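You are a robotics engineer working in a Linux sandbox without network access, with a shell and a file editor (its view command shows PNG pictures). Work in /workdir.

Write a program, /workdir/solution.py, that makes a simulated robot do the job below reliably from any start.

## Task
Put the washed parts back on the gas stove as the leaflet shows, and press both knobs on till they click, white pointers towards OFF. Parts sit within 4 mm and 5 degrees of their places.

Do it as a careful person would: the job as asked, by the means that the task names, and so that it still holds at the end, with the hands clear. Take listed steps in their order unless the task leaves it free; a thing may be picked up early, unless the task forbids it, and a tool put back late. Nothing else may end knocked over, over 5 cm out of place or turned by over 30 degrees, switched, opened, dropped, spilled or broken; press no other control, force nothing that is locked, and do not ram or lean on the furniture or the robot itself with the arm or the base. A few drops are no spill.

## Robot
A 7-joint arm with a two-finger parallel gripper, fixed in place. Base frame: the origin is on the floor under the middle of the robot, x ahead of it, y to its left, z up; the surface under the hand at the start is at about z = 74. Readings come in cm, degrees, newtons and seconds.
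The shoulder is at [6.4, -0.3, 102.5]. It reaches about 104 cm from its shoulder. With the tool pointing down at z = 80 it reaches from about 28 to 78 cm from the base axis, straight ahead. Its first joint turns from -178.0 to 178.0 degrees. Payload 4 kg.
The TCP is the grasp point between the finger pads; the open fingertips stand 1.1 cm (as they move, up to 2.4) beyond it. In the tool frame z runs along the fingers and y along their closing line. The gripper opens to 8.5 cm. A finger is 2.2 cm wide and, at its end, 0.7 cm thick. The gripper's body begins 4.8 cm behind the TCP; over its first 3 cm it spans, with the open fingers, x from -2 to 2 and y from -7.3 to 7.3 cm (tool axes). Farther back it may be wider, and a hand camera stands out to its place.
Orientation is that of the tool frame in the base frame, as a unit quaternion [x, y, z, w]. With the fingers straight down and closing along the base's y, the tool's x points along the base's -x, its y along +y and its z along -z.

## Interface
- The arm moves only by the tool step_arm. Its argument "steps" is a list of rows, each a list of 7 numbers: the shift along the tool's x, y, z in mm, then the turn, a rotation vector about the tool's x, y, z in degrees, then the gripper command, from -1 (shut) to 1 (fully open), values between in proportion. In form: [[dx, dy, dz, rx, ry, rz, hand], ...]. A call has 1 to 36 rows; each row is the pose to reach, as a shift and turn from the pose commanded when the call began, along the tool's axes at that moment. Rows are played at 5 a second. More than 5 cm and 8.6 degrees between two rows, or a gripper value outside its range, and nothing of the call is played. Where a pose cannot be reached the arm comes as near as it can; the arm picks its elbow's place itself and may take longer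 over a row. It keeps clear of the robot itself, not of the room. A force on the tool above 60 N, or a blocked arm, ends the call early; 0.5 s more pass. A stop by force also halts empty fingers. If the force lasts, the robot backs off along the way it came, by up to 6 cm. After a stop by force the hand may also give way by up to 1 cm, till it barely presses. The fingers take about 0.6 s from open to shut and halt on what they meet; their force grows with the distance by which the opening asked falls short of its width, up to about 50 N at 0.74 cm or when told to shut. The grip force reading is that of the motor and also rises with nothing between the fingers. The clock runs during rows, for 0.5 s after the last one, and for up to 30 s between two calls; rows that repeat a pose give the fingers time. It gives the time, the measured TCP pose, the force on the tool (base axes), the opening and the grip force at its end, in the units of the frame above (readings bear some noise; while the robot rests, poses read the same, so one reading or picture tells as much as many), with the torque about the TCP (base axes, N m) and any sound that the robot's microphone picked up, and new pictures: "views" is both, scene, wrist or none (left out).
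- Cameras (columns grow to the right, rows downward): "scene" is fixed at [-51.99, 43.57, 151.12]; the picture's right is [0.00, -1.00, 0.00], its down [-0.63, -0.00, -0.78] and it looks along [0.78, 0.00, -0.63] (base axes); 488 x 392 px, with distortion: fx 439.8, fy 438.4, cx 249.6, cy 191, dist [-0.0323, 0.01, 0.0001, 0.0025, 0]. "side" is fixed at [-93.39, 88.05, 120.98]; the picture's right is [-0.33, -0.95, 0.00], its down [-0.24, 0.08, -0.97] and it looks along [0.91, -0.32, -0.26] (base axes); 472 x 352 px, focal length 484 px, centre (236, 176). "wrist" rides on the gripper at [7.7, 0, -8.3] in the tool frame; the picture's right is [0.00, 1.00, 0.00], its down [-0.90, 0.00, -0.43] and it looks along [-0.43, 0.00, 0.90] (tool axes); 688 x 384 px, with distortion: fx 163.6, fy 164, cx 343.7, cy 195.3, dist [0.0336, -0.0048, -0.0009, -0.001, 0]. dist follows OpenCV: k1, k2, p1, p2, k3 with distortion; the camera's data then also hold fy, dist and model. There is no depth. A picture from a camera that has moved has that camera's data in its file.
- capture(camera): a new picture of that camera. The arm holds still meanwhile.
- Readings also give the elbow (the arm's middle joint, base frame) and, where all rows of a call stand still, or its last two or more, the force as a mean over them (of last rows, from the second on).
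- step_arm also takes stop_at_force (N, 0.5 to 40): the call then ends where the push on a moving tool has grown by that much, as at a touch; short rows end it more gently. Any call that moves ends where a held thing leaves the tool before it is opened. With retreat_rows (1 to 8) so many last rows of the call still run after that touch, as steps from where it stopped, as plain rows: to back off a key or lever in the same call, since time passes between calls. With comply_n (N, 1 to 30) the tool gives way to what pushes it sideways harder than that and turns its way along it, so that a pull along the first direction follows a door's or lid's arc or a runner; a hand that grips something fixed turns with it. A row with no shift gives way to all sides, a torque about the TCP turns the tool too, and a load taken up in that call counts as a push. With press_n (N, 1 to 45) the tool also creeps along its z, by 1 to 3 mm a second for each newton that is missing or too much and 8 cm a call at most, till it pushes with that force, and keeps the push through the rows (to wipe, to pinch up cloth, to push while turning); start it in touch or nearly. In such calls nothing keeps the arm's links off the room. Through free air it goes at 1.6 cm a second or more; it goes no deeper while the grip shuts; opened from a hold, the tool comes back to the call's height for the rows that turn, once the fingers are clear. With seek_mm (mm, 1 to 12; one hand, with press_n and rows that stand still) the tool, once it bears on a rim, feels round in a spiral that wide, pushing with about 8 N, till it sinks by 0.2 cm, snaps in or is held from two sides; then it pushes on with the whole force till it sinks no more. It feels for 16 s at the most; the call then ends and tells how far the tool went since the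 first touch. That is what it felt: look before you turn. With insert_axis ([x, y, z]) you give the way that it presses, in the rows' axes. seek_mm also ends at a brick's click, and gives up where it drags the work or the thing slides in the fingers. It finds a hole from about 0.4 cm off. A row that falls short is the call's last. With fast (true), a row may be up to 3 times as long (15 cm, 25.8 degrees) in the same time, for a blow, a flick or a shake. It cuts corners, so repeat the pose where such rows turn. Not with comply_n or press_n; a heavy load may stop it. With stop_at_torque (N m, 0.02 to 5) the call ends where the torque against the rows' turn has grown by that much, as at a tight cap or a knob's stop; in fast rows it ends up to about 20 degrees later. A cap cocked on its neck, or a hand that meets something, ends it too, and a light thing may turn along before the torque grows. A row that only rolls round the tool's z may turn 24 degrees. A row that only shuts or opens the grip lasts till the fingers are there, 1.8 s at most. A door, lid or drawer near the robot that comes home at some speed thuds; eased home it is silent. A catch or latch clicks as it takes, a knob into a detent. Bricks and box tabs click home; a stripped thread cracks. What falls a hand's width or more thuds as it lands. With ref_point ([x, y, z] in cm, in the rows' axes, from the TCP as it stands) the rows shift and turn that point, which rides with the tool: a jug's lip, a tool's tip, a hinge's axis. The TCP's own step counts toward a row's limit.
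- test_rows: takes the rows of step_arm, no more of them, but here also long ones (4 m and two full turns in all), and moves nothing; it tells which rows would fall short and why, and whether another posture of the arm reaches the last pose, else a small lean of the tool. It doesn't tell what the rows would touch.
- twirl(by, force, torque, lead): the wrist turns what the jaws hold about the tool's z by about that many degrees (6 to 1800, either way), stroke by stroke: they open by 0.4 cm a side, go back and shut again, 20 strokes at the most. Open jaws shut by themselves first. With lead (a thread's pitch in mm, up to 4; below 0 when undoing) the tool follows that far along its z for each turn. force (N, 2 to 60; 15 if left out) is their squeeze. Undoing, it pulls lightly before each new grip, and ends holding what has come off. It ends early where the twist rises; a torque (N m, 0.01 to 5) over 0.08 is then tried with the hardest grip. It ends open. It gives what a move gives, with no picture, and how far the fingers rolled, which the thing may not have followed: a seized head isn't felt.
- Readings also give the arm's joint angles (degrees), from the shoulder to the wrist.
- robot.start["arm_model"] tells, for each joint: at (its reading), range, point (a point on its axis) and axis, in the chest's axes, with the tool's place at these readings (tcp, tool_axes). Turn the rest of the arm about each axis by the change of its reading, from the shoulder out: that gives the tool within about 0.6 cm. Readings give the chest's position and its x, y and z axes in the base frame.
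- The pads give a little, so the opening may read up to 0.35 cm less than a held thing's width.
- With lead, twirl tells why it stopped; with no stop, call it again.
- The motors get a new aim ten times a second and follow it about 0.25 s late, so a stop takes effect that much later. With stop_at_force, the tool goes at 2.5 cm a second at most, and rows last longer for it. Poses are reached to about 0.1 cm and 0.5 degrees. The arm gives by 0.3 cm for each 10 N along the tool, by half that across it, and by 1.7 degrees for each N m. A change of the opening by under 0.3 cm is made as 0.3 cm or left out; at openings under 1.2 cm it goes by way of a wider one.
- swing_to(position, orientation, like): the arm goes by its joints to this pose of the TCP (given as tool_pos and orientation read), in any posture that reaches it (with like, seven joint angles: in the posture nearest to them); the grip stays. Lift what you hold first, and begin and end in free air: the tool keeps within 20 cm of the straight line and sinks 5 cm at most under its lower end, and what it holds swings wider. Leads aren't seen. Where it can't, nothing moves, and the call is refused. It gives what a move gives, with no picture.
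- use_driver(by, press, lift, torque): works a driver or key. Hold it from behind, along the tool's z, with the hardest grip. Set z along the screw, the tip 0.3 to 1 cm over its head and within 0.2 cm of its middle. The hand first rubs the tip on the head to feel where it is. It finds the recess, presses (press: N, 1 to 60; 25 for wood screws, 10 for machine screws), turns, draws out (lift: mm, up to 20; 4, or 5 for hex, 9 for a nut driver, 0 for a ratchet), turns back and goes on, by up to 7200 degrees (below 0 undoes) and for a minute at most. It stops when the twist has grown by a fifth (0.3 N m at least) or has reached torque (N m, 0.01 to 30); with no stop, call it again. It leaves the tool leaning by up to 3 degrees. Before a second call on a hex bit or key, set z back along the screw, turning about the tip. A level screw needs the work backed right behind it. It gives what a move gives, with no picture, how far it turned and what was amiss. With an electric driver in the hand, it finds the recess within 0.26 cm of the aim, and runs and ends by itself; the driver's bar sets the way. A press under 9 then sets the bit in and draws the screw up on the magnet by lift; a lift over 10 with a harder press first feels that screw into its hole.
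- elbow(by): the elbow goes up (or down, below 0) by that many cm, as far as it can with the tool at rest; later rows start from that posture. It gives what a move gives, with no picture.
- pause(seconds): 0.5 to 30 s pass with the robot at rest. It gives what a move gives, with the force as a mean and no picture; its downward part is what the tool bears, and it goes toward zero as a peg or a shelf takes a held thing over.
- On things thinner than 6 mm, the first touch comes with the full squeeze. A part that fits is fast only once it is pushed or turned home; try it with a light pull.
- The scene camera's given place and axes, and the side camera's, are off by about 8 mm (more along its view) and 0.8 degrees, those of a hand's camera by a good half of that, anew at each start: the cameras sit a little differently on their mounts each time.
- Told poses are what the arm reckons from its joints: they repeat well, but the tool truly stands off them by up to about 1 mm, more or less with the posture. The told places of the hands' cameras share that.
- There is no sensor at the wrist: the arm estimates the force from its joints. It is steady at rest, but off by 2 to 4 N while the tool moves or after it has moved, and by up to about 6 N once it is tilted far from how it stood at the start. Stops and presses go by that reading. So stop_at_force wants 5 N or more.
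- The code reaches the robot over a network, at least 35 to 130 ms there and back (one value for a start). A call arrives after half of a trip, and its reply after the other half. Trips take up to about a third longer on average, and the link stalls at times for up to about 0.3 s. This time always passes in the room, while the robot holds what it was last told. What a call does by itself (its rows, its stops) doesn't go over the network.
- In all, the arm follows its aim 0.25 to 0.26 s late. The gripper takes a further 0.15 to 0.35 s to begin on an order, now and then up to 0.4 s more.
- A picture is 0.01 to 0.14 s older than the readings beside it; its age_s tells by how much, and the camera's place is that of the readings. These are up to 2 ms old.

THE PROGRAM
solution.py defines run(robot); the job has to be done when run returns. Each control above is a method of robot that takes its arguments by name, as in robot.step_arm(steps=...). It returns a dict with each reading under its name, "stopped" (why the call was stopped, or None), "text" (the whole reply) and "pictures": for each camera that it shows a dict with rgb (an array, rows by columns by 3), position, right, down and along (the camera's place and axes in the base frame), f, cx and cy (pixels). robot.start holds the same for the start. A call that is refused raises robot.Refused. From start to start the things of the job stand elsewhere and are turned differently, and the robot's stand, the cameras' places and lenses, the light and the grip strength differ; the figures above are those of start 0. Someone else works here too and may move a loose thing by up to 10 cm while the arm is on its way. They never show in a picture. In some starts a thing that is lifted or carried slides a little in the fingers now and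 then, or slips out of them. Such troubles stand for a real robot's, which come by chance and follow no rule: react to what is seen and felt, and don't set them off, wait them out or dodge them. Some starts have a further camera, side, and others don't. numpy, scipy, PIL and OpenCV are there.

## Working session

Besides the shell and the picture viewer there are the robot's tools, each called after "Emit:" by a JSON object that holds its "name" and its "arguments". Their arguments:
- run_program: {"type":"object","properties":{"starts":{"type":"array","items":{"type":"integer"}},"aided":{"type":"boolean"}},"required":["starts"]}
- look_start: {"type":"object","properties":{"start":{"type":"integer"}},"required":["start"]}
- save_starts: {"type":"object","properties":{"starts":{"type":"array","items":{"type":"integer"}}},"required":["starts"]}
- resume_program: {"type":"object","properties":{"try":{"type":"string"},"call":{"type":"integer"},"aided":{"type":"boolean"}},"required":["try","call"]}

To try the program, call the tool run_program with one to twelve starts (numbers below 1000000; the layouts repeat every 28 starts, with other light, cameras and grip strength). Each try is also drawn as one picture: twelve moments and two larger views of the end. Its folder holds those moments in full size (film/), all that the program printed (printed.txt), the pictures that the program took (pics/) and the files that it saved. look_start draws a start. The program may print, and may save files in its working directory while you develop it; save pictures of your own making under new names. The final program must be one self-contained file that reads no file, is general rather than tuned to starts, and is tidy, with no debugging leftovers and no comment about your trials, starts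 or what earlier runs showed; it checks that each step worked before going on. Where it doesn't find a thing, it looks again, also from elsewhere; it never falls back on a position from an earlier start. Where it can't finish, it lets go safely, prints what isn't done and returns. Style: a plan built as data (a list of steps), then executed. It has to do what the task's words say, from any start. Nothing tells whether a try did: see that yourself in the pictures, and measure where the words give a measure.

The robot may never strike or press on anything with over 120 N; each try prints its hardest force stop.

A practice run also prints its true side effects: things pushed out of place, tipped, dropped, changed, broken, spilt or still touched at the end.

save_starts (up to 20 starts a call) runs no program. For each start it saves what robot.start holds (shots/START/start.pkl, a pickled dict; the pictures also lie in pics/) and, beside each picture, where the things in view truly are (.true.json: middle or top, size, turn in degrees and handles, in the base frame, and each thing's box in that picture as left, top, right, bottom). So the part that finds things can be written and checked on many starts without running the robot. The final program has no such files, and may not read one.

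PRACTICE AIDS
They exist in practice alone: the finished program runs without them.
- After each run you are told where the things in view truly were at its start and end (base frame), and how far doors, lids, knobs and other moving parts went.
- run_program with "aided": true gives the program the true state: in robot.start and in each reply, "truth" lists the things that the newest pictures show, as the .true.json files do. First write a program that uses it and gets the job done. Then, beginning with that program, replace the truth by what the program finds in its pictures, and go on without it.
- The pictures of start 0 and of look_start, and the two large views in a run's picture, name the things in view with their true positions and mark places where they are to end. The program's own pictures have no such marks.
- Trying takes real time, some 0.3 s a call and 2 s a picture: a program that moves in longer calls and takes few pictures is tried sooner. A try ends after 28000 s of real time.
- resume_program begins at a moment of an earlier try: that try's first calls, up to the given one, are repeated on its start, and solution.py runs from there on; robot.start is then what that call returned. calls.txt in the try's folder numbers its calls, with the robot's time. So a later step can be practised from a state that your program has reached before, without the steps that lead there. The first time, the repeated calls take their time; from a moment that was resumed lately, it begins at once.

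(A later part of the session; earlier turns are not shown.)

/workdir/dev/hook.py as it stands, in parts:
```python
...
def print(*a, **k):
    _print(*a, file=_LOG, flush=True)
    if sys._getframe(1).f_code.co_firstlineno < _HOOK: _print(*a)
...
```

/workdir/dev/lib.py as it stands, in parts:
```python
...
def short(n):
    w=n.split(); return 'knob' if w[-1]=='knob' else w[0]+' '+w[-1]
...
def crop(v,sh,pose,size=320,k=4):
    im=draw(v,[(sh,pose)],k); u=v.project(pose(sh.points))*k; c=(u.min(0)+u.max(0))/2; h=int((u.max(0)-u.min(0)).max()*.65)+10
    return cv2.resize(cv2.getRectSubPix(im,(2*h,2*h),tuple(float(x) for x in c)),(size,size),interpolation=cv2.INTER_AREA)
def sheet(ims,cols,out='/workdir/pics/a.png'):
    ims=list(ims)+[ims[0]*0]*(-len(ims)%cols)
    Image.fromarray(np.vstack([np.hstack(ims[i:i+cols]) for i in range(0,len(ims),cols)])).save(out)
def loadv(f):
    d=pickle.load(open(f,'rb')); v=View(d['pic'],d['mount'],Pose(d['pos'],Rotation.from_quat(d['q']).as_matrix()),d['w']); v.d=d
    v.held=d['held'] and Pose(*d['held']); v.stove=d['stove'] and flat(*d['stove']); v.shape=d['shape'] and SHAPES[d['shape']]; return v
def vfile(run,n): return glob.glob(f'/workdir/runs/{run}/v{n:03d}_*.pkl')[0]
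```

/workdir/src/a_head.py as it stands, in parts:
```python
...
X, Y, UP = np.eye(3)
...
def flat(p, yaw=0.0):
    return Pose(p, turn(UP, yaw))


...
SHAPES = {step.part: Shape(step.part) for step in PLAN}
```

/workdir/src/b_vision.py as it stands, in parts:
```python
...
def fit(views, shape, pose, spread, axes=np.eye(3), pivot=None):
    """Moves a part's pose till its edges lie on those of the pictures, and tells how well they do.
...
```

```bash
cd /workdir && cat src/c_arm.py src/d_plan.py; cat dev/build.sh dev/hook.py dev/lib.py
```

```text
# -------------------------------------------------------------------- motion

NEAREST, FARTHEST = 26.5, 72.6  # from the shoulder to the wrist
GIVE = 0.03  # how far the arm yields for each newton


def wrist_of(tool):
    return tool.p - HAND * tool.R[:, 2] - SHOULDER


def reach_to(wrist):
    """The shoulder and elbow angles that put the wrist there, elbow up, and the forearm's axes."""
    d = np.clip(np.linalg.norm(wrist), 15, UPPER_ARM + FOREARM - 0.01)
    j1 = bearing(wrist)
    at_shoulder = np.arccos((UPPER_ARM ** 2 + d * d - FOREARM ** 2) / (2 * UPPER_ARM * d))
    j2 = 90 - np.degrees(np.arcsin(unit(wrist)[2]) + at_shoulder)
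    j4 = 180 - np.degrees(np.arccos((UPPER_ARM ** 2 + FOREARM ** 2 - d * d) / (2 * UPPER_ARM * FOREARM)))
    return j1, j2, j4, turn(UP, j1) @ turn(Y, j2 + j4)


def posture(tool):
    """The seven joint angles for a tool pose."""
    j1, j2, j4, forearm = reach_to(wrist_of(tool))
    axes = forearm.T @ tool.R
    j5 = -bearing(axes[:, 2])
    j5 = wrap(j5 + 180) if abs(j5) > 110 else j5
    axes = turn(UP, j5) @ axes
    j6, j7 = np.degrees(np.arctan2((axes[0, 2], axes[1, 0]), (axes[2, 2], -axes[1, 1])))
    return np.array([j1, j2, 0, j4, j5, j6, j7])


def reachable(tool, spare=0.0):
    if not NEAREST + spare - 0.01 <= np.linalg.norm(wrist_of(tool)) <= FARTHEST - spare + 0.01:
        return False
    joints = np.abs(posture(tool))
    return joints[4] < 100 and joints[5] < 110 and joints[6] < 160 - 10 * spare


def within_reach(tool):
    """The pose, moved level towards or away from the shoulder as far as the arm's reach asks."""
    wrist = wrist_of(tool)
    length = np.clip(np.linalg.norm(wrist), NEAREST, FARTHEST)
    return tool + heading(bearing(wrist)) * (np.sqrt(max(length ** 2 - wrist[2] ** 2, 0)) - np.hypot(*wrist[:2]))


def straight(a, b, stride=2.0):
    """The poses after a on the straight way to b."""
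    spin = rotvec(b.R @ a.R.T)
    n = int(max(np.linalg.norm(b.p - a.p) / stride, np.linalg.norm(spin) / 7.5)) + 1
    return [Pose(a.p + (b.p - a.p) * t, turn(spin, t) @ a.R) for t in np.arange(1, n + 1) / n]


def arc(a, b, stride=3.5, inward=0):
    """The poses after a on the way round the shoulder to b, bent inward by that much at its middle.

    The wrist's joints turn evenly, and so keep clear of their stops."""
    def numbers(tool):
        j1, j2, _, j4, j5, j6, j7 = posture(tool)
        return np.array([j1, np.hypot(*wrist_of(tool)[:2]), tool.p[2], j5, j2 + j4 + j6, j7])

    def between(t):
        angle, radius, z, j5, pitch, j7 = first + (last - first) * t
        radius -= inward * np.sin(np.pi * t)
        axes = a.R if t < 0.5 else b.R
        for _ in range(4):
            wrist = radius * heading(angle) + UP * (z - HAND * axes[2, 2] - SHOULDER[2])
            _, j2, j4, forearm = reach_to(wrist)
            axes = forearm @ turn(UP, -j5) @ turn(Y, pitch - j2 - j4) @ turn(UP, 180 - j7)
        return within_reach(Pose(SHOULDER + wrist + HAND * axes[:, 2], axes))

    first, last = numbers(a), numbers(b)
    n = int(np.linalg.norm(b.p - a.p) / stride + np.abs(last - first)[3:].max() / 20) + 1
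    poses = [a] + [between(t) for t in np.arange(1, n) / n] + [b]
    return [pose for u, v in zip(poses, poses[1:]) for pose in straight(u, v, 1.3 * stride)]


class Arm:
    """The robot's controls, in absolute poses."""

    def __init__(self, robot):
        self.robot, self.mount, self.hand, self.heard = robot, np.zeros(6), 1.0, ""
        self._note(robot.start)

    def _note(self, reply):
        self.reply = reply
        self.tool = Pose(reply["tool_pos"], Rotation.from_quat(reply["orientation"]).as_matrix())
        self.opening = reply["gripper_width"]
        self.heard += str(reply.get("heard", ""))

    def follow(self, poses, **options):
        """Moves through the poses; tells whether the arm got to the last one unhindered."""
        while poses:
            batch, poses = poses[:36], poses[36:]
            steps = [[*(10 * self.tool.local(pose.p)), *rotvec(self.tool.R.T @ pose.R), self.hand] for pose in batch]
            self._note(self.robot.step_arm(steps=np.array(steps).tolist(), views="none", **options))
            if "left the tool" in (self.reply["stopped"] or ""):
                raise Dropped("it slipped out of the fingers")
            if self.reply["stopped"] or np.linalg.norm(self.tool.p - batch[-1].p) > 1.5:
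                return False
        return True

    def move(self, poses, **options):
        if not self.follow(poses + poses[-1:], **options):
            raise Trouble("the arm was held up on its way")

    def line(self, goal, stride=2.0, **options):
        self.move(straight(self.tool, goal, stride), **options)

    def settle(self, goal):
        """Takes out what a move has left of its error."""
        for _ in range(3):
            if np.linalg.norm(self.tool.p - goal.p) < 0.04 and angle_between(goal.R, self.tool.R) < 0.3:
                break
            self.line(goal)

    def feel(self, goal, stride, force):
        """Goes slowly towards a pose; tells whether it got there without touching anything."""
        return self.follow(straight(self.tool, goal, stride) + [goal], stop_at_force=force)

    def press(self, force, **options):
        """Pushes straight down with that force, then eases off to a light touch."""
        self.follow([self.tool] * 8, press_n=force, insert_axis=(-UP @ self.tool.R).tolist(), **options)
        self.follow([self.tool + UP * GIVE * max(self.reply["force"][2] - 6, 0)] * 2)

    def swing(self, goal):
        """Goes to a pose in free air, in the elbow-up posture."""
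        try:
            self._note(self.robot.swing_to(position=goal.p.tolist(), like=posture(goal).tolist(),
                                           orientation=Rotation.from_matrix(goal.R).as_quat().tolist()))
        except self.robot.Refused:
            self.move(arc(self.tool, goal))

    def straighten(self):
        """Brings the joints back to the posture that moves are planned for."""
        if abs(self.reply["joint angles"][2]) > 15:
            self._note(self.robot.elbow(by=10))
        if np.abs(self.reply["joint angles"] - posture(self.tool))[[2, 4]].max() > 60:
            here = self.tool
            self.line(within_reach(here + UP * max(SHOULDER[2] - here.p[2], 0)))
            self.swing(self.tool)
            self.line(here)

    def set_opening(self, opening):
        """Sets the opening that the fingers take with the next move."""
        self.hand = float(np.clip(2 * opening / OPEN - 1, -1, 1))

    def grip(self, opening):
        self.set_opening(opening)
        self.follow([self.tool])

    def look(self):
        reply = self.robot.capture(camera="wrist")
        return View(reply["pictures"]["wrist"], self.mount, self.tool, self.opening)


# ------------------------------------------------------ clearance and grasps

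def hand_points(opening):
    pieces = hand_pieces(opening) + WRIST_PIECES
    return np.vstack([((p[:, None] + p[None]) / 2)[np.triu_indices(len(p))] for p in pieces])


def outline_points(shape):
    circle = shape.radius * heading(np.arange(0, 360, 20))
    return np.vstack([circle, circle / 2, circle + UP * shape.height])


class Room:
    """What the hand has to keep clear of."""

    def __init__(self, stove):
        self.stove, self.counter = stove, stove.p[2] - STOVE_HEIGHT
        self.loose, self.fitted = [], []
        self.top = stove(GLASS_MIDDLE + box_corners((-25, 25), (-13.5, 13.5), (0,)))[:, :2]

    def extend_top(self):
        """Where a part lies, there is counter."""
        rims = [s.middle + s.radius * heading(np.arange(0, 360, 45)) for s in self.loose if s.score > 0.8]
        self.top = cv2.convexHull(np.vstack([self.top] + [rim[:, :2] for rim in rims]).astype(np.float32))[:, 0]

    def free_spots(self, radius, except_at):
        """Places on the counter with room for a part of that radius, the roomiest first."""
        spots = []
        for spot in self.stove(grid(-STOVE_HEIGHT * UP, 60, 3.0)).reshape(-1, 3):
            inside = cv2.pointPolygonTest(self.top.astype(np.float32), tuple(spot[:2]), True)
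            if inside > radius and spot[2] < self.stove.p[2] and 35 < apart(spot, SHOULDER) < 80:
                space = min([inside + 1, np.linalg.norm(self.beyond_glass(spot))]
                            + [apart(spot, p) - r for p, r, _ in self.posts() if apart(p, except_at) > 1])
                spots.append((space, spot))
        return [spot for space, spot in sorted(spots, key=lambda s: -s[0]) if space > radius + 2][:30]

    def posts(self):
        """Parts, stubs and spindles as upright cylinders: middle, radius, top."""
        posts = [(s.middle, s.radius, s.top) for s in self.loose + self.fitted]
        posts += [(self.stove(stub), outer + 0.2, self.stove(stub)[2]) for stub, _, outer in STUBS]
        return posts + [(self.stove(step.seat), 0.5, self.stove.p[2] + SPINDLE_TOP)
                        for step in PLAN if step.part == "knob"]

    def clearance(self, points, except_at=None):
        """The least distance of the points from anything.

        What stands at except_at is left out, and the floor under it may be skimmed."""
        points = np.reshape(points, (-1, 3))

        def outside(level, above):
            return np.where((level > 0) & (above > 0), np.hypot(level, above), np.maximum(level, above)).min()

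        local, height = self.stove.local(points), points[:, 2] - self.counter
        leaflet = np.maximum(np.abs(local[:, 0]) - 30, 15 + 0.5 * height.clip(0, 27) - local[:, 1])
        gaps = [height.min(), outside(np.linalg.norm(self.beyond_glass(points), axis=1), local[:, 2]),
                outside(leaflet, height - 28)]
        if except_at is not None:
            gaps[self.on_glass(except_at)] *= 4
        for middle, radius, top in self.posts():
            if except_at is None or apart(middle, except_at) > 1.0:
                gaps.append(outside(apart(points, middle) - radius, points[:, 2] - top))
        return min(gaps)

    def beyond_glass(self, points):
        return (np.abs(self.stove.local(points) - GLASS_MIDDLE)[..., :2] - GLASS_HALF).clip(0)

    def on_glass(self, point):
        return not self.beyond_glass(point).any()

    def floor_under(self, point):
        return np.array([*point[:2], self.stove.p[2] if self.on_glass(point) else self.counter])

    def resting_places(self, centre, half):
        """Points 6 cm apart on whatever a part may have fallen on: the counter, the glass or a burner."""
        places = []
        for spot in grid(centre, half, 6).reshape(-1, 3):
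            levels = {self.floor_under(spot + 3 * heading(angle))[2] for angle in range(0, 360, 45)}
            burner = [s.top for s in self.fitted if s.shape.kind in ("cup", "ring") and apart(s.middle, spot) < 6]
            places += [np.array([*spot[:2], z]) for z in [*levels, *sorted(burner)[-1:]]]
        return places

    def accounts_for(self, shape, pose):
        """Whether what looks like this part may be one of those that are known to be there."""
        middle = pose(shape.middle)
        known = self.loose + [s for s in self.fitted if middle[2] < s.middle[2] + 0.5]
        return any(apart(s.middle, middle) < 1.5 and s.radius > shape.radius - 2 for s in known)

    def forget(self, point):
        self.loose = [s for s in self.loose if np.linalg.norm(s.middle - point) > 1.0]

    def viewpoint(self, target, height, lean=0):
        """A tool pose with the camera that high over a point, or as much higher as keeps the hand clear."""
        for more in range(0, 30, 2):
            tool = viewpoint(target, height + more, lean)
            if self.clearance(tool(hand_points(OPEN))) > 2:
                return tool
        raise Trouble("there is no room for the hand over a place that has to be looked at")

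    def route(self, start, goal, body, stride):
        """A way up, across and down again, as low as leaves the body (tool frame points) clear of things."""
        def raised(pose, z):
            return within_reach(pose + UP * max(z - pose.p[2], 0))

        for z in min(start.p[2], goal.p[2]) + np.arange(0, 36, 1.5):
            a, b = raised(start, z), raised(goal, z)
            for inward in (0, 4, 8, 12) if z > goal.p[2] and apart(a.p, b.p) > 25 else (0,):
                across = arc(a, b, stride, inward)
                if self.clearance([pose(body) for pose in across]) > 1.5:
                    up = [raised(pose, 0) for pose in straight(start, start + UP * (a.p - start.p)[2], 2.5)]
                    down = [raised(pose, 0) for pose in straight(goal + UP * (b.p - goal.p)[2], goal, 2.5)]
                    return up + across + down
        raise Trouble("there is no clear way for the hand")


# For each kind of part: the width that is pinched, the opening to come in with, the height of the
# fingertips over the part's underside, and how far over its seat it may first meet something.
Handling = namedtuple("Handling", "width opening tip entry")
TRAY_WALL_SLOPE = 17.5
BACK_OFF = 4.0


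def handling(shape):
    across = 2 * shape.radius
    return {"tray": Handling(0.45, 1.7, 0.7, 1.8),
            "cup": Handling(across, across + 1.1, 0.9, 0.9),
            "ring": Handling(across, across + 1.1, 0.5, 0.6),
            "cap": Handling(across, across + 1.1, 0.62, 0.6),
            "support": Handling(0.4, 2.4, 5.2, 1.6),
            "knob": Handling(3.25, 4.7, 0.55, 1.2)}[shape.kind]


def grasps(shape):
    """The ways to hold a part, as (cost, tool pose in the part's frame)."""
    h = handling(shape)
    options = []

    def add(cost, tip, axes):
        options.append((cost, Pose(tip - fingertip(h.width) * axes[:, 2], axes)))

    if shape.kind == "tray":
        for angle in range(0, 360, 15):
            for side in (-1, 1):
                axes = turn(heading(angle + 90), TRAY_WALL_SLOPE) @ pointing_down(angle + 90 * side)
                add(0, (shape.radius - 0.35) * heading(angle) + h.tip * UP, axes)
    elif shape.kind == "support":
        for angle in range(0, 360, 90):
            for lean in range(0, 61, 10):
                for side in (0, 180):
                    for r, cost in ((2.7, 0), (1.2, 1.0)):
                        tip = (shape.radius - r) * heading(angle) + 0.4 * np.sin(np.radians(lean)) * heading(angle + side)
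                        add(cost + lean / 10, tip + h.tip * UP, pointing_down(angle + side, lean))
    else:
        for angle in range(0, 360, 10):
            for lean in (0, 8, 16, 24, 32, 40, -8, -16):
                slant = np.sin(np.radians(lean))
                tip = np.clip(1.5 * slant, -0.5, 0.5) * heading(angle) + (h.tip + 0.9 * abs(slant)) * UP
                add(abs(lean) / 4, tip, pointing_down(angle, lean))
    return options


def backed_off(tool, by=BACK_OFF):
    return tool + tool.R[:, 2] * -by


def grasp_cost(room, shape, part, grasp, rise):
    """How awkward it is for the hand to be at a part in that grasp and to lift it; infinite if it can't."""
    tool = part * grasp
    if not all(reachable(pose, 0.4) for pose in (tool, backed_off(tool), tool + UP * rise)):
        return np.inf
    body = hand_points(handling(shape).opening)
    gap = room.clearance([backed_off(tool, by)(body) for by in (0, 1.5, 3)], part(shape.middle))
    joints = np.abs(posture(tool))
    strain = (joints[4] / 50) ** 2 + 2 * ramp(joints[5], 25, 10) + (joints[6] / 110) ** 2
    return np.inf if gap < 0.1 else 12 * max(0.8 - gap, 0) + strain


def seat_turns(shape, seat):
    """The poses in which a part counts as lying on a seat."""
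    return [spun(seat, yaw) for yaw in range(0, 360, shape.period or 15)]


def choose_grasp(room, shape, part, goals, rise):
    """The best (grasp, goal) for taking a part to one of the goal poses, or None."""
    best = (np.inf, None)
    for cost, grasp in sorted(grasps(shape), key=lambda option: option[0]):
        if cost >= best[0]:
            break
        cost += grasp_cost(room, shape, part, grasp, 2.5)
        if cost < best[0]:
            usable = [goal for goal in goals if reachable(goal * grasp + UP * rise, 0.4)]
            for goal in sorted(usable, key=lambda g: np.abs(posture(g * grasp))[[4, 6]] @ (2, 1))[:3]:
                total = cost + grasp_cost(room, shape, goal, grasp, rise)
                if total < best[0]:
                    best = (total, (grasp, goal))
    return best[1]


# A part on its edge falls upright from under the first tilt, and stays on its side at the second.
BALANCE = {"tray": (70, None), "cup": (70, None), "ring": (75, None), "cap": (75, None),
           "support": (40, None), "knob": (40, 96)}


def pinches(shape):
    """Where a part can be pinched from any side: the place and the closing line, in its frame."""
    waist = {"cup": 1.65, "ring": 0.9, "cap": 1.0, "knob": 1.25}.get(shape.kind)
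    return [(waist * UP, line) for line in heading(np.arange(0, 360, 10))] if waist else []


def leaning_grasps(shape, part):
    """The grasps of a part in any attitude, as (lean, tool pose in the part's frame)."""
    h, floor = handling(shape), shape.lowest(part)
    fingers = np.vstack(hand_pieces(h.width)[1::3])
    for place, line in pinches(shape):
        y = part.R @ line
        if abs(y[2]) < 0.3:
            x = unit(np.cross(y, -UP))
            for lean in range(-50, 66, 5):
                axes = np.c_[x, y, np.cross(x, y)] @ turn(Y, lean)
                tool = Pose(part(place) + (0.7 - fingertip(h.width)) * axes[:, 2], axes)
                lift = max(floor + 0.2 - tool(fingers)[:, 2].min(), 0)
                if lift < 1.1:
                    yield lean, part.inverse() * (tool + UP * lift)


def choose_turn(room, shape, part):
    """A grasp, and a pose on the counter, that bring a fallen part nearer to upright; or None."""
    (topple, side), picks = BALANCE[shape.kind], {}
    for lean, grasp in leaning_grasps(shape, part):
        cost = grasp_cost(room, shape, part, grasp, 2.5)
        if cost < 12:
            picks.setdefault(lean, []).append((cost + abs(lean) / 40, grasp))
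    body, options = hand_points(handling(shape).opening), []
    for cost, grasp in (pick for group in picks.values() for pick in sorted(group, key=lambda g: g[0])[:4]):
        for lean in range(-60, 71, 5):
            rest = shape.resting(pointing_down(0, lean) @ grasp.R.T, np.zeros(3))
            if (rest * grasp)(body)[:, 2].min() < 0.3:
                continue
            rest += 2.0 * (rest.R[:, 2] * (X + Y))  # it will fall towards its underside
            if rest.tilt <= topple + 1:
                options.append((cost + abs(lean) / 40 + rest.tilt / 8, grasp, rest))
            elif side and part.tilt > side + 30 and abs(rest.tilt - side) < 3:
                options.append((cost + abs(lean) / 40 + 20, grasp, rest))
            elif abs(rest.tilt - part.tilt) < 3:
                options.append((cost + abs(lean) / 40 + 40, grasp, rest))
    spots = room.free_spots(shape.radius + 1, part(shape.middle))
    for _, grasp, rest in sorted(options, key=lambda option: option[0]):
        for spot in spots:
            goals = [flat(spot, bearing(spot - SHOULDER) + yaw) * rest for yaw in range(0, 360, 20)]
            goals = [goal for goal in goals if reachable(goal * grasp, 0.4)]
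            for goal in sorted(goals, key=lambda g: np.abs(posture(g * grasp))[[4, 6]] @ (2, 1))[:4]:
                if grasp_cost(room, shape, goal, grasp, 3) < 8:
                    return grasp, goal
    return None


def viewpoint(target, height, lean=0):
    """A tool pose that puts the camera over a point, or as near to that as the arm reaches."""
    angle = bearing(target - SHOULDER)
    for short in (0, 3, 6, 9, 13, 18, 24):
        for more in (0, 10, 20, 30):
            for roll in (0, 50, -50, 90, -90):
                axes = turn(heading(angle + 90), -lean - more) @ pointing_down(angle + roll)
                tool = Pose(target + UP * height - short * heading(angle) - axes @ CAMERA_ON_TOOL, axes)
                if reachable(tool, 0.5):
                    return tool
    raise Trouble("a place that has to be looked at is out of reach")


def calibration_poses(stove):
    """Tool poses that show each stub to the camera from many sides."""
    attitudes = [(-130, 0, 0), (-70, 25, 0), (-30, 0, -20), (0, 30, 0), (30, 0, 20), (80, 10, 0), (130, 20, 0)]
    poses = []
    for (stub, _, _), order in zip(STUBS, (-1, 1)):
        angle = bearing(stove(stub) - SHOULDER)
        for roll, lean, side in attitudes[::order]:
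            axes = turn(heading(angle + 90), -lean) @ turn(heading(angle), side) @ pointing_down(angle + roll)
            sight = axes @ (-0.15, 0, 1)
            poses.append(within_reach(Pose(stove(stub) + sight * 16 / sight[2] - axes @ CAMERA_ON_TOOL, axes)))
    return poses


#!/bin/bash
cd /workdir
cat src/*.py > solution.py
[ "$1" = final ] || cat dev/hook.py >> solution.py
python3 -c "import ast;ast.parse(open('/workdir/solution.py').read())" && wc -l solution.py


# ---- development hooks
import pickle, sys
np.set_printoptions(precision=2, suppress=True, linewidth=200)
_LOG = open('log.txt', 'w'); _print = print
def print(*a, **k):
    _print(*a, file=_LOG, flush=True)
    if sys._getframe(1).f_code.co_firstlineno < _HOOK: _print(*a)
_HOOK = sys._getframe().f_lineno
_N = [0]; _TRUTH = [None]; _JOB = [None]
def _short(n):
    w = n.split(); return 'knob' if w[-1] == 'knob' else w[0] + ' ' + w[-1]
def _look(self):
    reply = self.robot.capture(camera="wrist")
    _TRUTH[0] = reply.get('truth'); _N[0] += 1
    job = _JOB[0]; who = sys._getframe(1).f_code.co_name
    for k in (2, 3, 4):
        if who in ('look_from', 'look_round', '<listcomp>'): who = sys._getframe(k).f_code.co_name
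    d = dict(pic=reply["pictures"]["wrist"], pos=self.reply['tool_pos'], q=self.reply['orientation'], truth=reply.get('truth'), w=self.opening,
             mount=self.mount, who=who, shape=job.shape and job.shape.name, held=job.held and (job.held.p, job.held.R),
             stove=job.room and (job.room.stove.p, job.room.stove.yaw))
    pickle.dump(d, open(f'v{_N[0]:03d}_{who}.pkl', 'wb'))
    return View(reply["pictures"]["wrist"], self.mount, self.tool, self.opening)
Arm.look = _look
def _err(shape, pose):
    if not _TRUTH[0]: return ''
    c = pose(UP * shape.height / 2)
    ts = [t for t in _TRUTH[0] if _short(t['name']) == shape.name]
    if not ts: return 'no truth'
    t = min(ts, key=lambda t: np.linalg.norm(c - t['centre']))
    return f"err {c - t['centre']} tilt {pose.tilt:.1f}/{t.get('tilt')} yaw {wrap(pose.yaw - t['yaw'] - 90, shape.period) if shape.period else 0:.1f}"
_fit = fit
def fit(views, shape, pose, *a, **k):
    out = _fit(views, shape, pose, *a, **k); view = views[0]
    who = sys._getframe(1).f_code.co_name
    if who not in ('measure', 'refine'):
        print(f"  v{_N[0]} {who} {shape.name} score {out[1]:.2f} moved {view.tool.R.T @ (out[0].p - pose.p)} {view.tool.R.T @ rotvec(out[0].R @ pose.R.T)} | before {_err(shape, pose)} | after {_err(shape, out[0])}")
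    return out
_follow = Arm.follow
def follow(self, poses, **o):
    try: ok = _follow(self, poses, **o)
    except Dropped:
        print(f"  DROP at tool {_JOB[0].room.stove.local(self.tool.p)} {self.reply['stopped'][:20]} w {self.opening} t {self.reply['time']}"); raise
    r = self.reply
    if not ok or o.get('press_n') or 'heard' in r:
        print(f"  follow {sys._getframe(1).f_code.co_name} {o} stopped={(r['stopped'] or '')[:70]} short {self.tool.p - poses[-1].p} F {r['force']} w {self.opening} t {r['time']}", {k: v for k, v in r.items() if not k.startswith(('stopped', 'joints')) and k not in ('stopped', 'text', 'time', 'tool_pos', 'orientation', 'force', 'ft_torque', 'gripper_width', 'grasp_force', 'joint angles', 'elbow', 'chest position', 'chest axes', 'pictures', 'truth')})
    return ok
Arm.follow = follow
_init = Job.__init__
def init(self, robot):
    _init(self, robot); _JOB[0] = self
Job.__init__ = init
_do = Job.do
def do(self, step):
    print(f"== {step.title} t={self.arm.reply['time']} joints {self.arm.reply['joint angles']}")
    return _do(self, step)
Job.do = do
_grip = Arm.grip
def grip(self, w):
    job = _JOB[0]
    if job.held is not None and w > 0:
        P = job.room.stove.inverse() * self.tool * job.held
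        print(f"  release at {P.p} tilt {P.tilt:.1f} yaw {P.yaw:.1f}")
    _grip(self, w)
    if w == 0: print(f"  grip w {self.opening} f {self.reply['grasp_force']} tilt {self.tool.tilt:.0f}")
Arm.grip = grip
_fs = Job.find_stove
def fs(self):
    _fs(self); S = self.room.stove
    print('mount', self.arm.mount, 'stove', S.p, round(S.yaw, 2), [(t['centre'], t['yaw']) for t in _TRUTH[0] or [] if t['name'] == 'gas stove'], S((0, -.93, 0)))
Job.find_stove = fs
_sv = Job.survey
def sv(self, *a, **k):
    out = _sv(self, *a, **k)
    print('survey', len(self.room.loose), [(s.shape.name, round(float(s.score), 2)) for s in self.room.loose])
    return out
Job.survey = sv
_search = Job.search
def search(self, first):
    import time; t = time.time()
    out = _search(self, first)
    print(f"  SEARCH v{_N[0]} {time.time() - t:.0f}s ->", out and (self.room.stove.local(out(self.shape.middle)), _err(self.shape, out)))
    return out
Job.search = search
_sd = Job.set_down
def sd(self, goal):
    print(f"  SET DOWN at {self.room.stove.local(goal.p)} tilt {goal.tilt:.0f}")
    return _sd(self, goal)
Job.set_down = sd
_sc = scan
def scan(view, floor, free):
    out = _sc(view, floor, free)
    print(f"  v{_N[0]} scan", [(s.shape.name, round(float(s.score), 2)) for s in out])
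    return out
_wp = with_pointer
def with_pointer(views, shape, pose):
    out = _wp(views, shape, pose)
    if sys._getframe(1).f_code.co_name != 'measure': print('  pointer', out and _err(shape, out), out and round(wrap(out.yaw - pose.yaw), 1))
    return out
import glob,pickle,os,sys,time
src=''.join(open(f).read() for f in sorted(glob.glob('/workdir/src/*.py')))
exec(compile(src,'core','exec'))
from PIL import Image
np.set_printoptions(precision=2,suppress=True,linewidth=200)
def load(f,m=np.zeros(6)):
    d=pickle.load(open(f,'rb')); v=View(d['pic'],m,Pose(d['pos'],Rotation.from_quat(d['q']).as_matrix()),d['w']); v.d=d; return v
def short(n):
    w=n.split(); return 'knob' if w[-1]=='knob' else w[0]+' '+w[-1]
def true_stove(truth):
    st=[t for t in truth if t['name']=='gas stove'][0]; return flat([*st['centre'][:2],81.75],st['yaw'])*Pose([0,.93,0])
def draw(v,items,k=3):
    im=cv2.resize(v.rgb.astype(np.uint8),None,fx=k,fy=k,interpolation=cv2.INTER_CUBIC)
    cs,_=cv2.findContours(cv2.resize((v.free>.5).astype(np.uint8),None,fx=k,fy=k,interpolation=cv2.INTER_NEAREST),cv2.RETR_LIST,cv2.CHAIN_APPROX_SIMPLE); cv2.drawContours(im,cs,-1,(0,128,255),1)
    for sh,pose in items:
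        p,t=sh.edges_from(pose.local(v.camera.p))
        for u in (v.project(pose(p))+.5)*k-.5: cv2.circle(im,tuple(int(x) for x in np.round(u)),1,(255,0,0),-1)
    return im
def crop(v,sh,pose,size=320,k=4):
    im=draw(v,[(sh,pose)],k); u=v.project(pose(sh.points))*k; c=(u.min(0)+u.max(0))/2; h=int((u.max(0)-u.min(0)).max()*.65)+10
    return cv2.resize(cv2.getRectSubPix(im,(2*h,2*h),tuple(float(x) for x in c)),(size,size),interpolation=cv2.INTER_AREA)
def sheet(ims,cols,out='/workdir/pics/a.png'):
    ims=list(ims)+[ims[0]*0]*(-len(ims)%cols)
    Image.fromarray(np.vstack([np.hstack(ims[i:i+cols]) for i in range(0,len(ims),cols)])).save(out)
def loadv(f):
    d=pickle.load(open(f,'rb')); v=View(d['pic'],d['mount'],Pose(d['pos'],Rotation.from_quat(d['q']).as_matrix()),d['w']); v.d=d
    v.held=d['held'] and Pose(*d['held']); v.stove=d['stove'] and flat(*d['stove']); v.shape=d['shape'] and SHAPES[d['shape']]; return v
def vfile(run,n): return glob.glob(f'/workdir/runs/{run}/v{n:03d}_*.pkl')[0]
```

```bash
cd /workdir && ls runs/ | tail -20; grep -n "large ring" runs/013_start12/log.txt | head -12; cat > /tmp/t20.py <<'E'
exec(open('/workdir/dev/lib.py').read())
ims=[]
for n in (52,53,55):
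    v=loadv(vfile('013_start12',n))
    t=[t for t in v.d['truth'] if short(t['name'])=='large ring'][0]
    sh=SHAPES['large ring']; pose=flat(np.array(t['centre'])-UP*sh.height/2)
    print(t, fit([v],sh,pose,(0.2,0.2,0,0,0,0))[1])
    ims.append(crop(v,sh,pose,480)); 
    sh0=sh
sheet(ims,3)
E
python3 /tmp/t20.py
```

```text
009_start0
009_start1
009_start2
009_start3
009_start5
009_start6
010_start4
011_start4
012_start1
012_start6
012_start7
012_start8
013_start10
013_start11
013_start12
013_start13
013_start14
013_start15
013_start16
013_start9
4:  v18 scan [('large ring', 1.17), ('small cap', 1.02), ('knob', 1.0), ('large cup', 1.0), ('large cap', 0.99), ('small cup', 0.98), ('small ring', 0.95), ('large tray', 0.92)]
7:survey 12 [('large support', 0.91), ('small tray', 1.12), ('large ring', 1.17), ('knob', 1.0), ('large cup', 1.0), ('large cap', 0.99), ('small ring', 0.95), ('small cup', 1.0), ('large tray', 1.11), ('small support', 0.97), ('knob', 0.96), ('small cap', 0.85)]
9:  v21 scan [('large tray', 1.13), ('small cup', 1.02), ('small cap', 0.98), ('large ring', 0.95)]
25:  v35 scan [('large cup', 1.21), ('small cup', 1.1), ('large ring', 1.09), ('small ring', 1.07), ('small cap', 0.97), ('large cap', 0.79)]
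33:  v42 scan [('small cup', 1.21), ('large ring', 1.12), ('small ring', 1.04), ('small cap', 1.02)]
41:  v49 scan [('large ring', 1.14), ('small cap', 1.01), ('small ring', 0.98)]
42:  v50 take large ring score 0.10 moved [-0.18 -0.07  0.  ] [0. 0. 0.] | before err [-0.34 -6.68  0.04] tilt 0.0/0 yaw 0.0 | after err [-0.53 -6.71  0.04] tilt 0.0/0 yaw 0.0
44:  v51 scan [('large ring', 1.11), ('small cap', 1.02), ('small ring', 1.0)]
45:  v52 scan [('large ring', 1.13), ('small ring', 1.02), ('small cap', 1.01)]
46:  v53 take large ring score 0.37 moved [-0.05  0.02 -0.  ] [0. 0. 0.] | before err [0.08 0.05 0.04] tilt 0.0/0 yaw 0.0 | after err [ 0.06 -0.    0.04] tilt 0.0/0 yaw 0.0
48:  v54 scan [('large ring', 1.13), ('small ring', 1.03), ('small cap', 1.01)]
49:  v55 take large ring score 0.35 moved [-0.11  0.02  0.  ] [0. 0. 0.] | before err [0.06 0.06 0.04] tilt 0.0/0 yaw 0.0 | after err [-0.01 -0.02  0.04] tilt 0.0/0 yaw 0.0
{'name': 'large brass burner ring', 'centre': [38.5, 27.7, 74.9], 'size': [6.8, 6.8, 1.8], 'yaw': -43.0, 'tilt': 0, 'foot_top_z': [74.0, 75.8], 'handles': [[36.7, 25.8, 75.2]]} 0.650718508302792
{'name': 'large brass burner ring', 'centre': [38.5, 27.7, 74.9], 'size': [6.8, 6.8, 1.8], 'yaw': -43.0, 'tilt': 0, 'foot_top_z': [74.0, 75.8], 'handles': [[36.7, 25.8, 75.2]]} 0.36600828319754475
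{'name': 'large brass burner ring', 'centre': [38.5, 27.7, 74.9], 'size': [6.8, 6.8, 1.8], 'yaw': -43.0, 'tilt': 0, 'foot_top_z': [74.0, 75.8], 'handles': [[36.7, 25.8, 75.2]]} 0.3488321091206522
```

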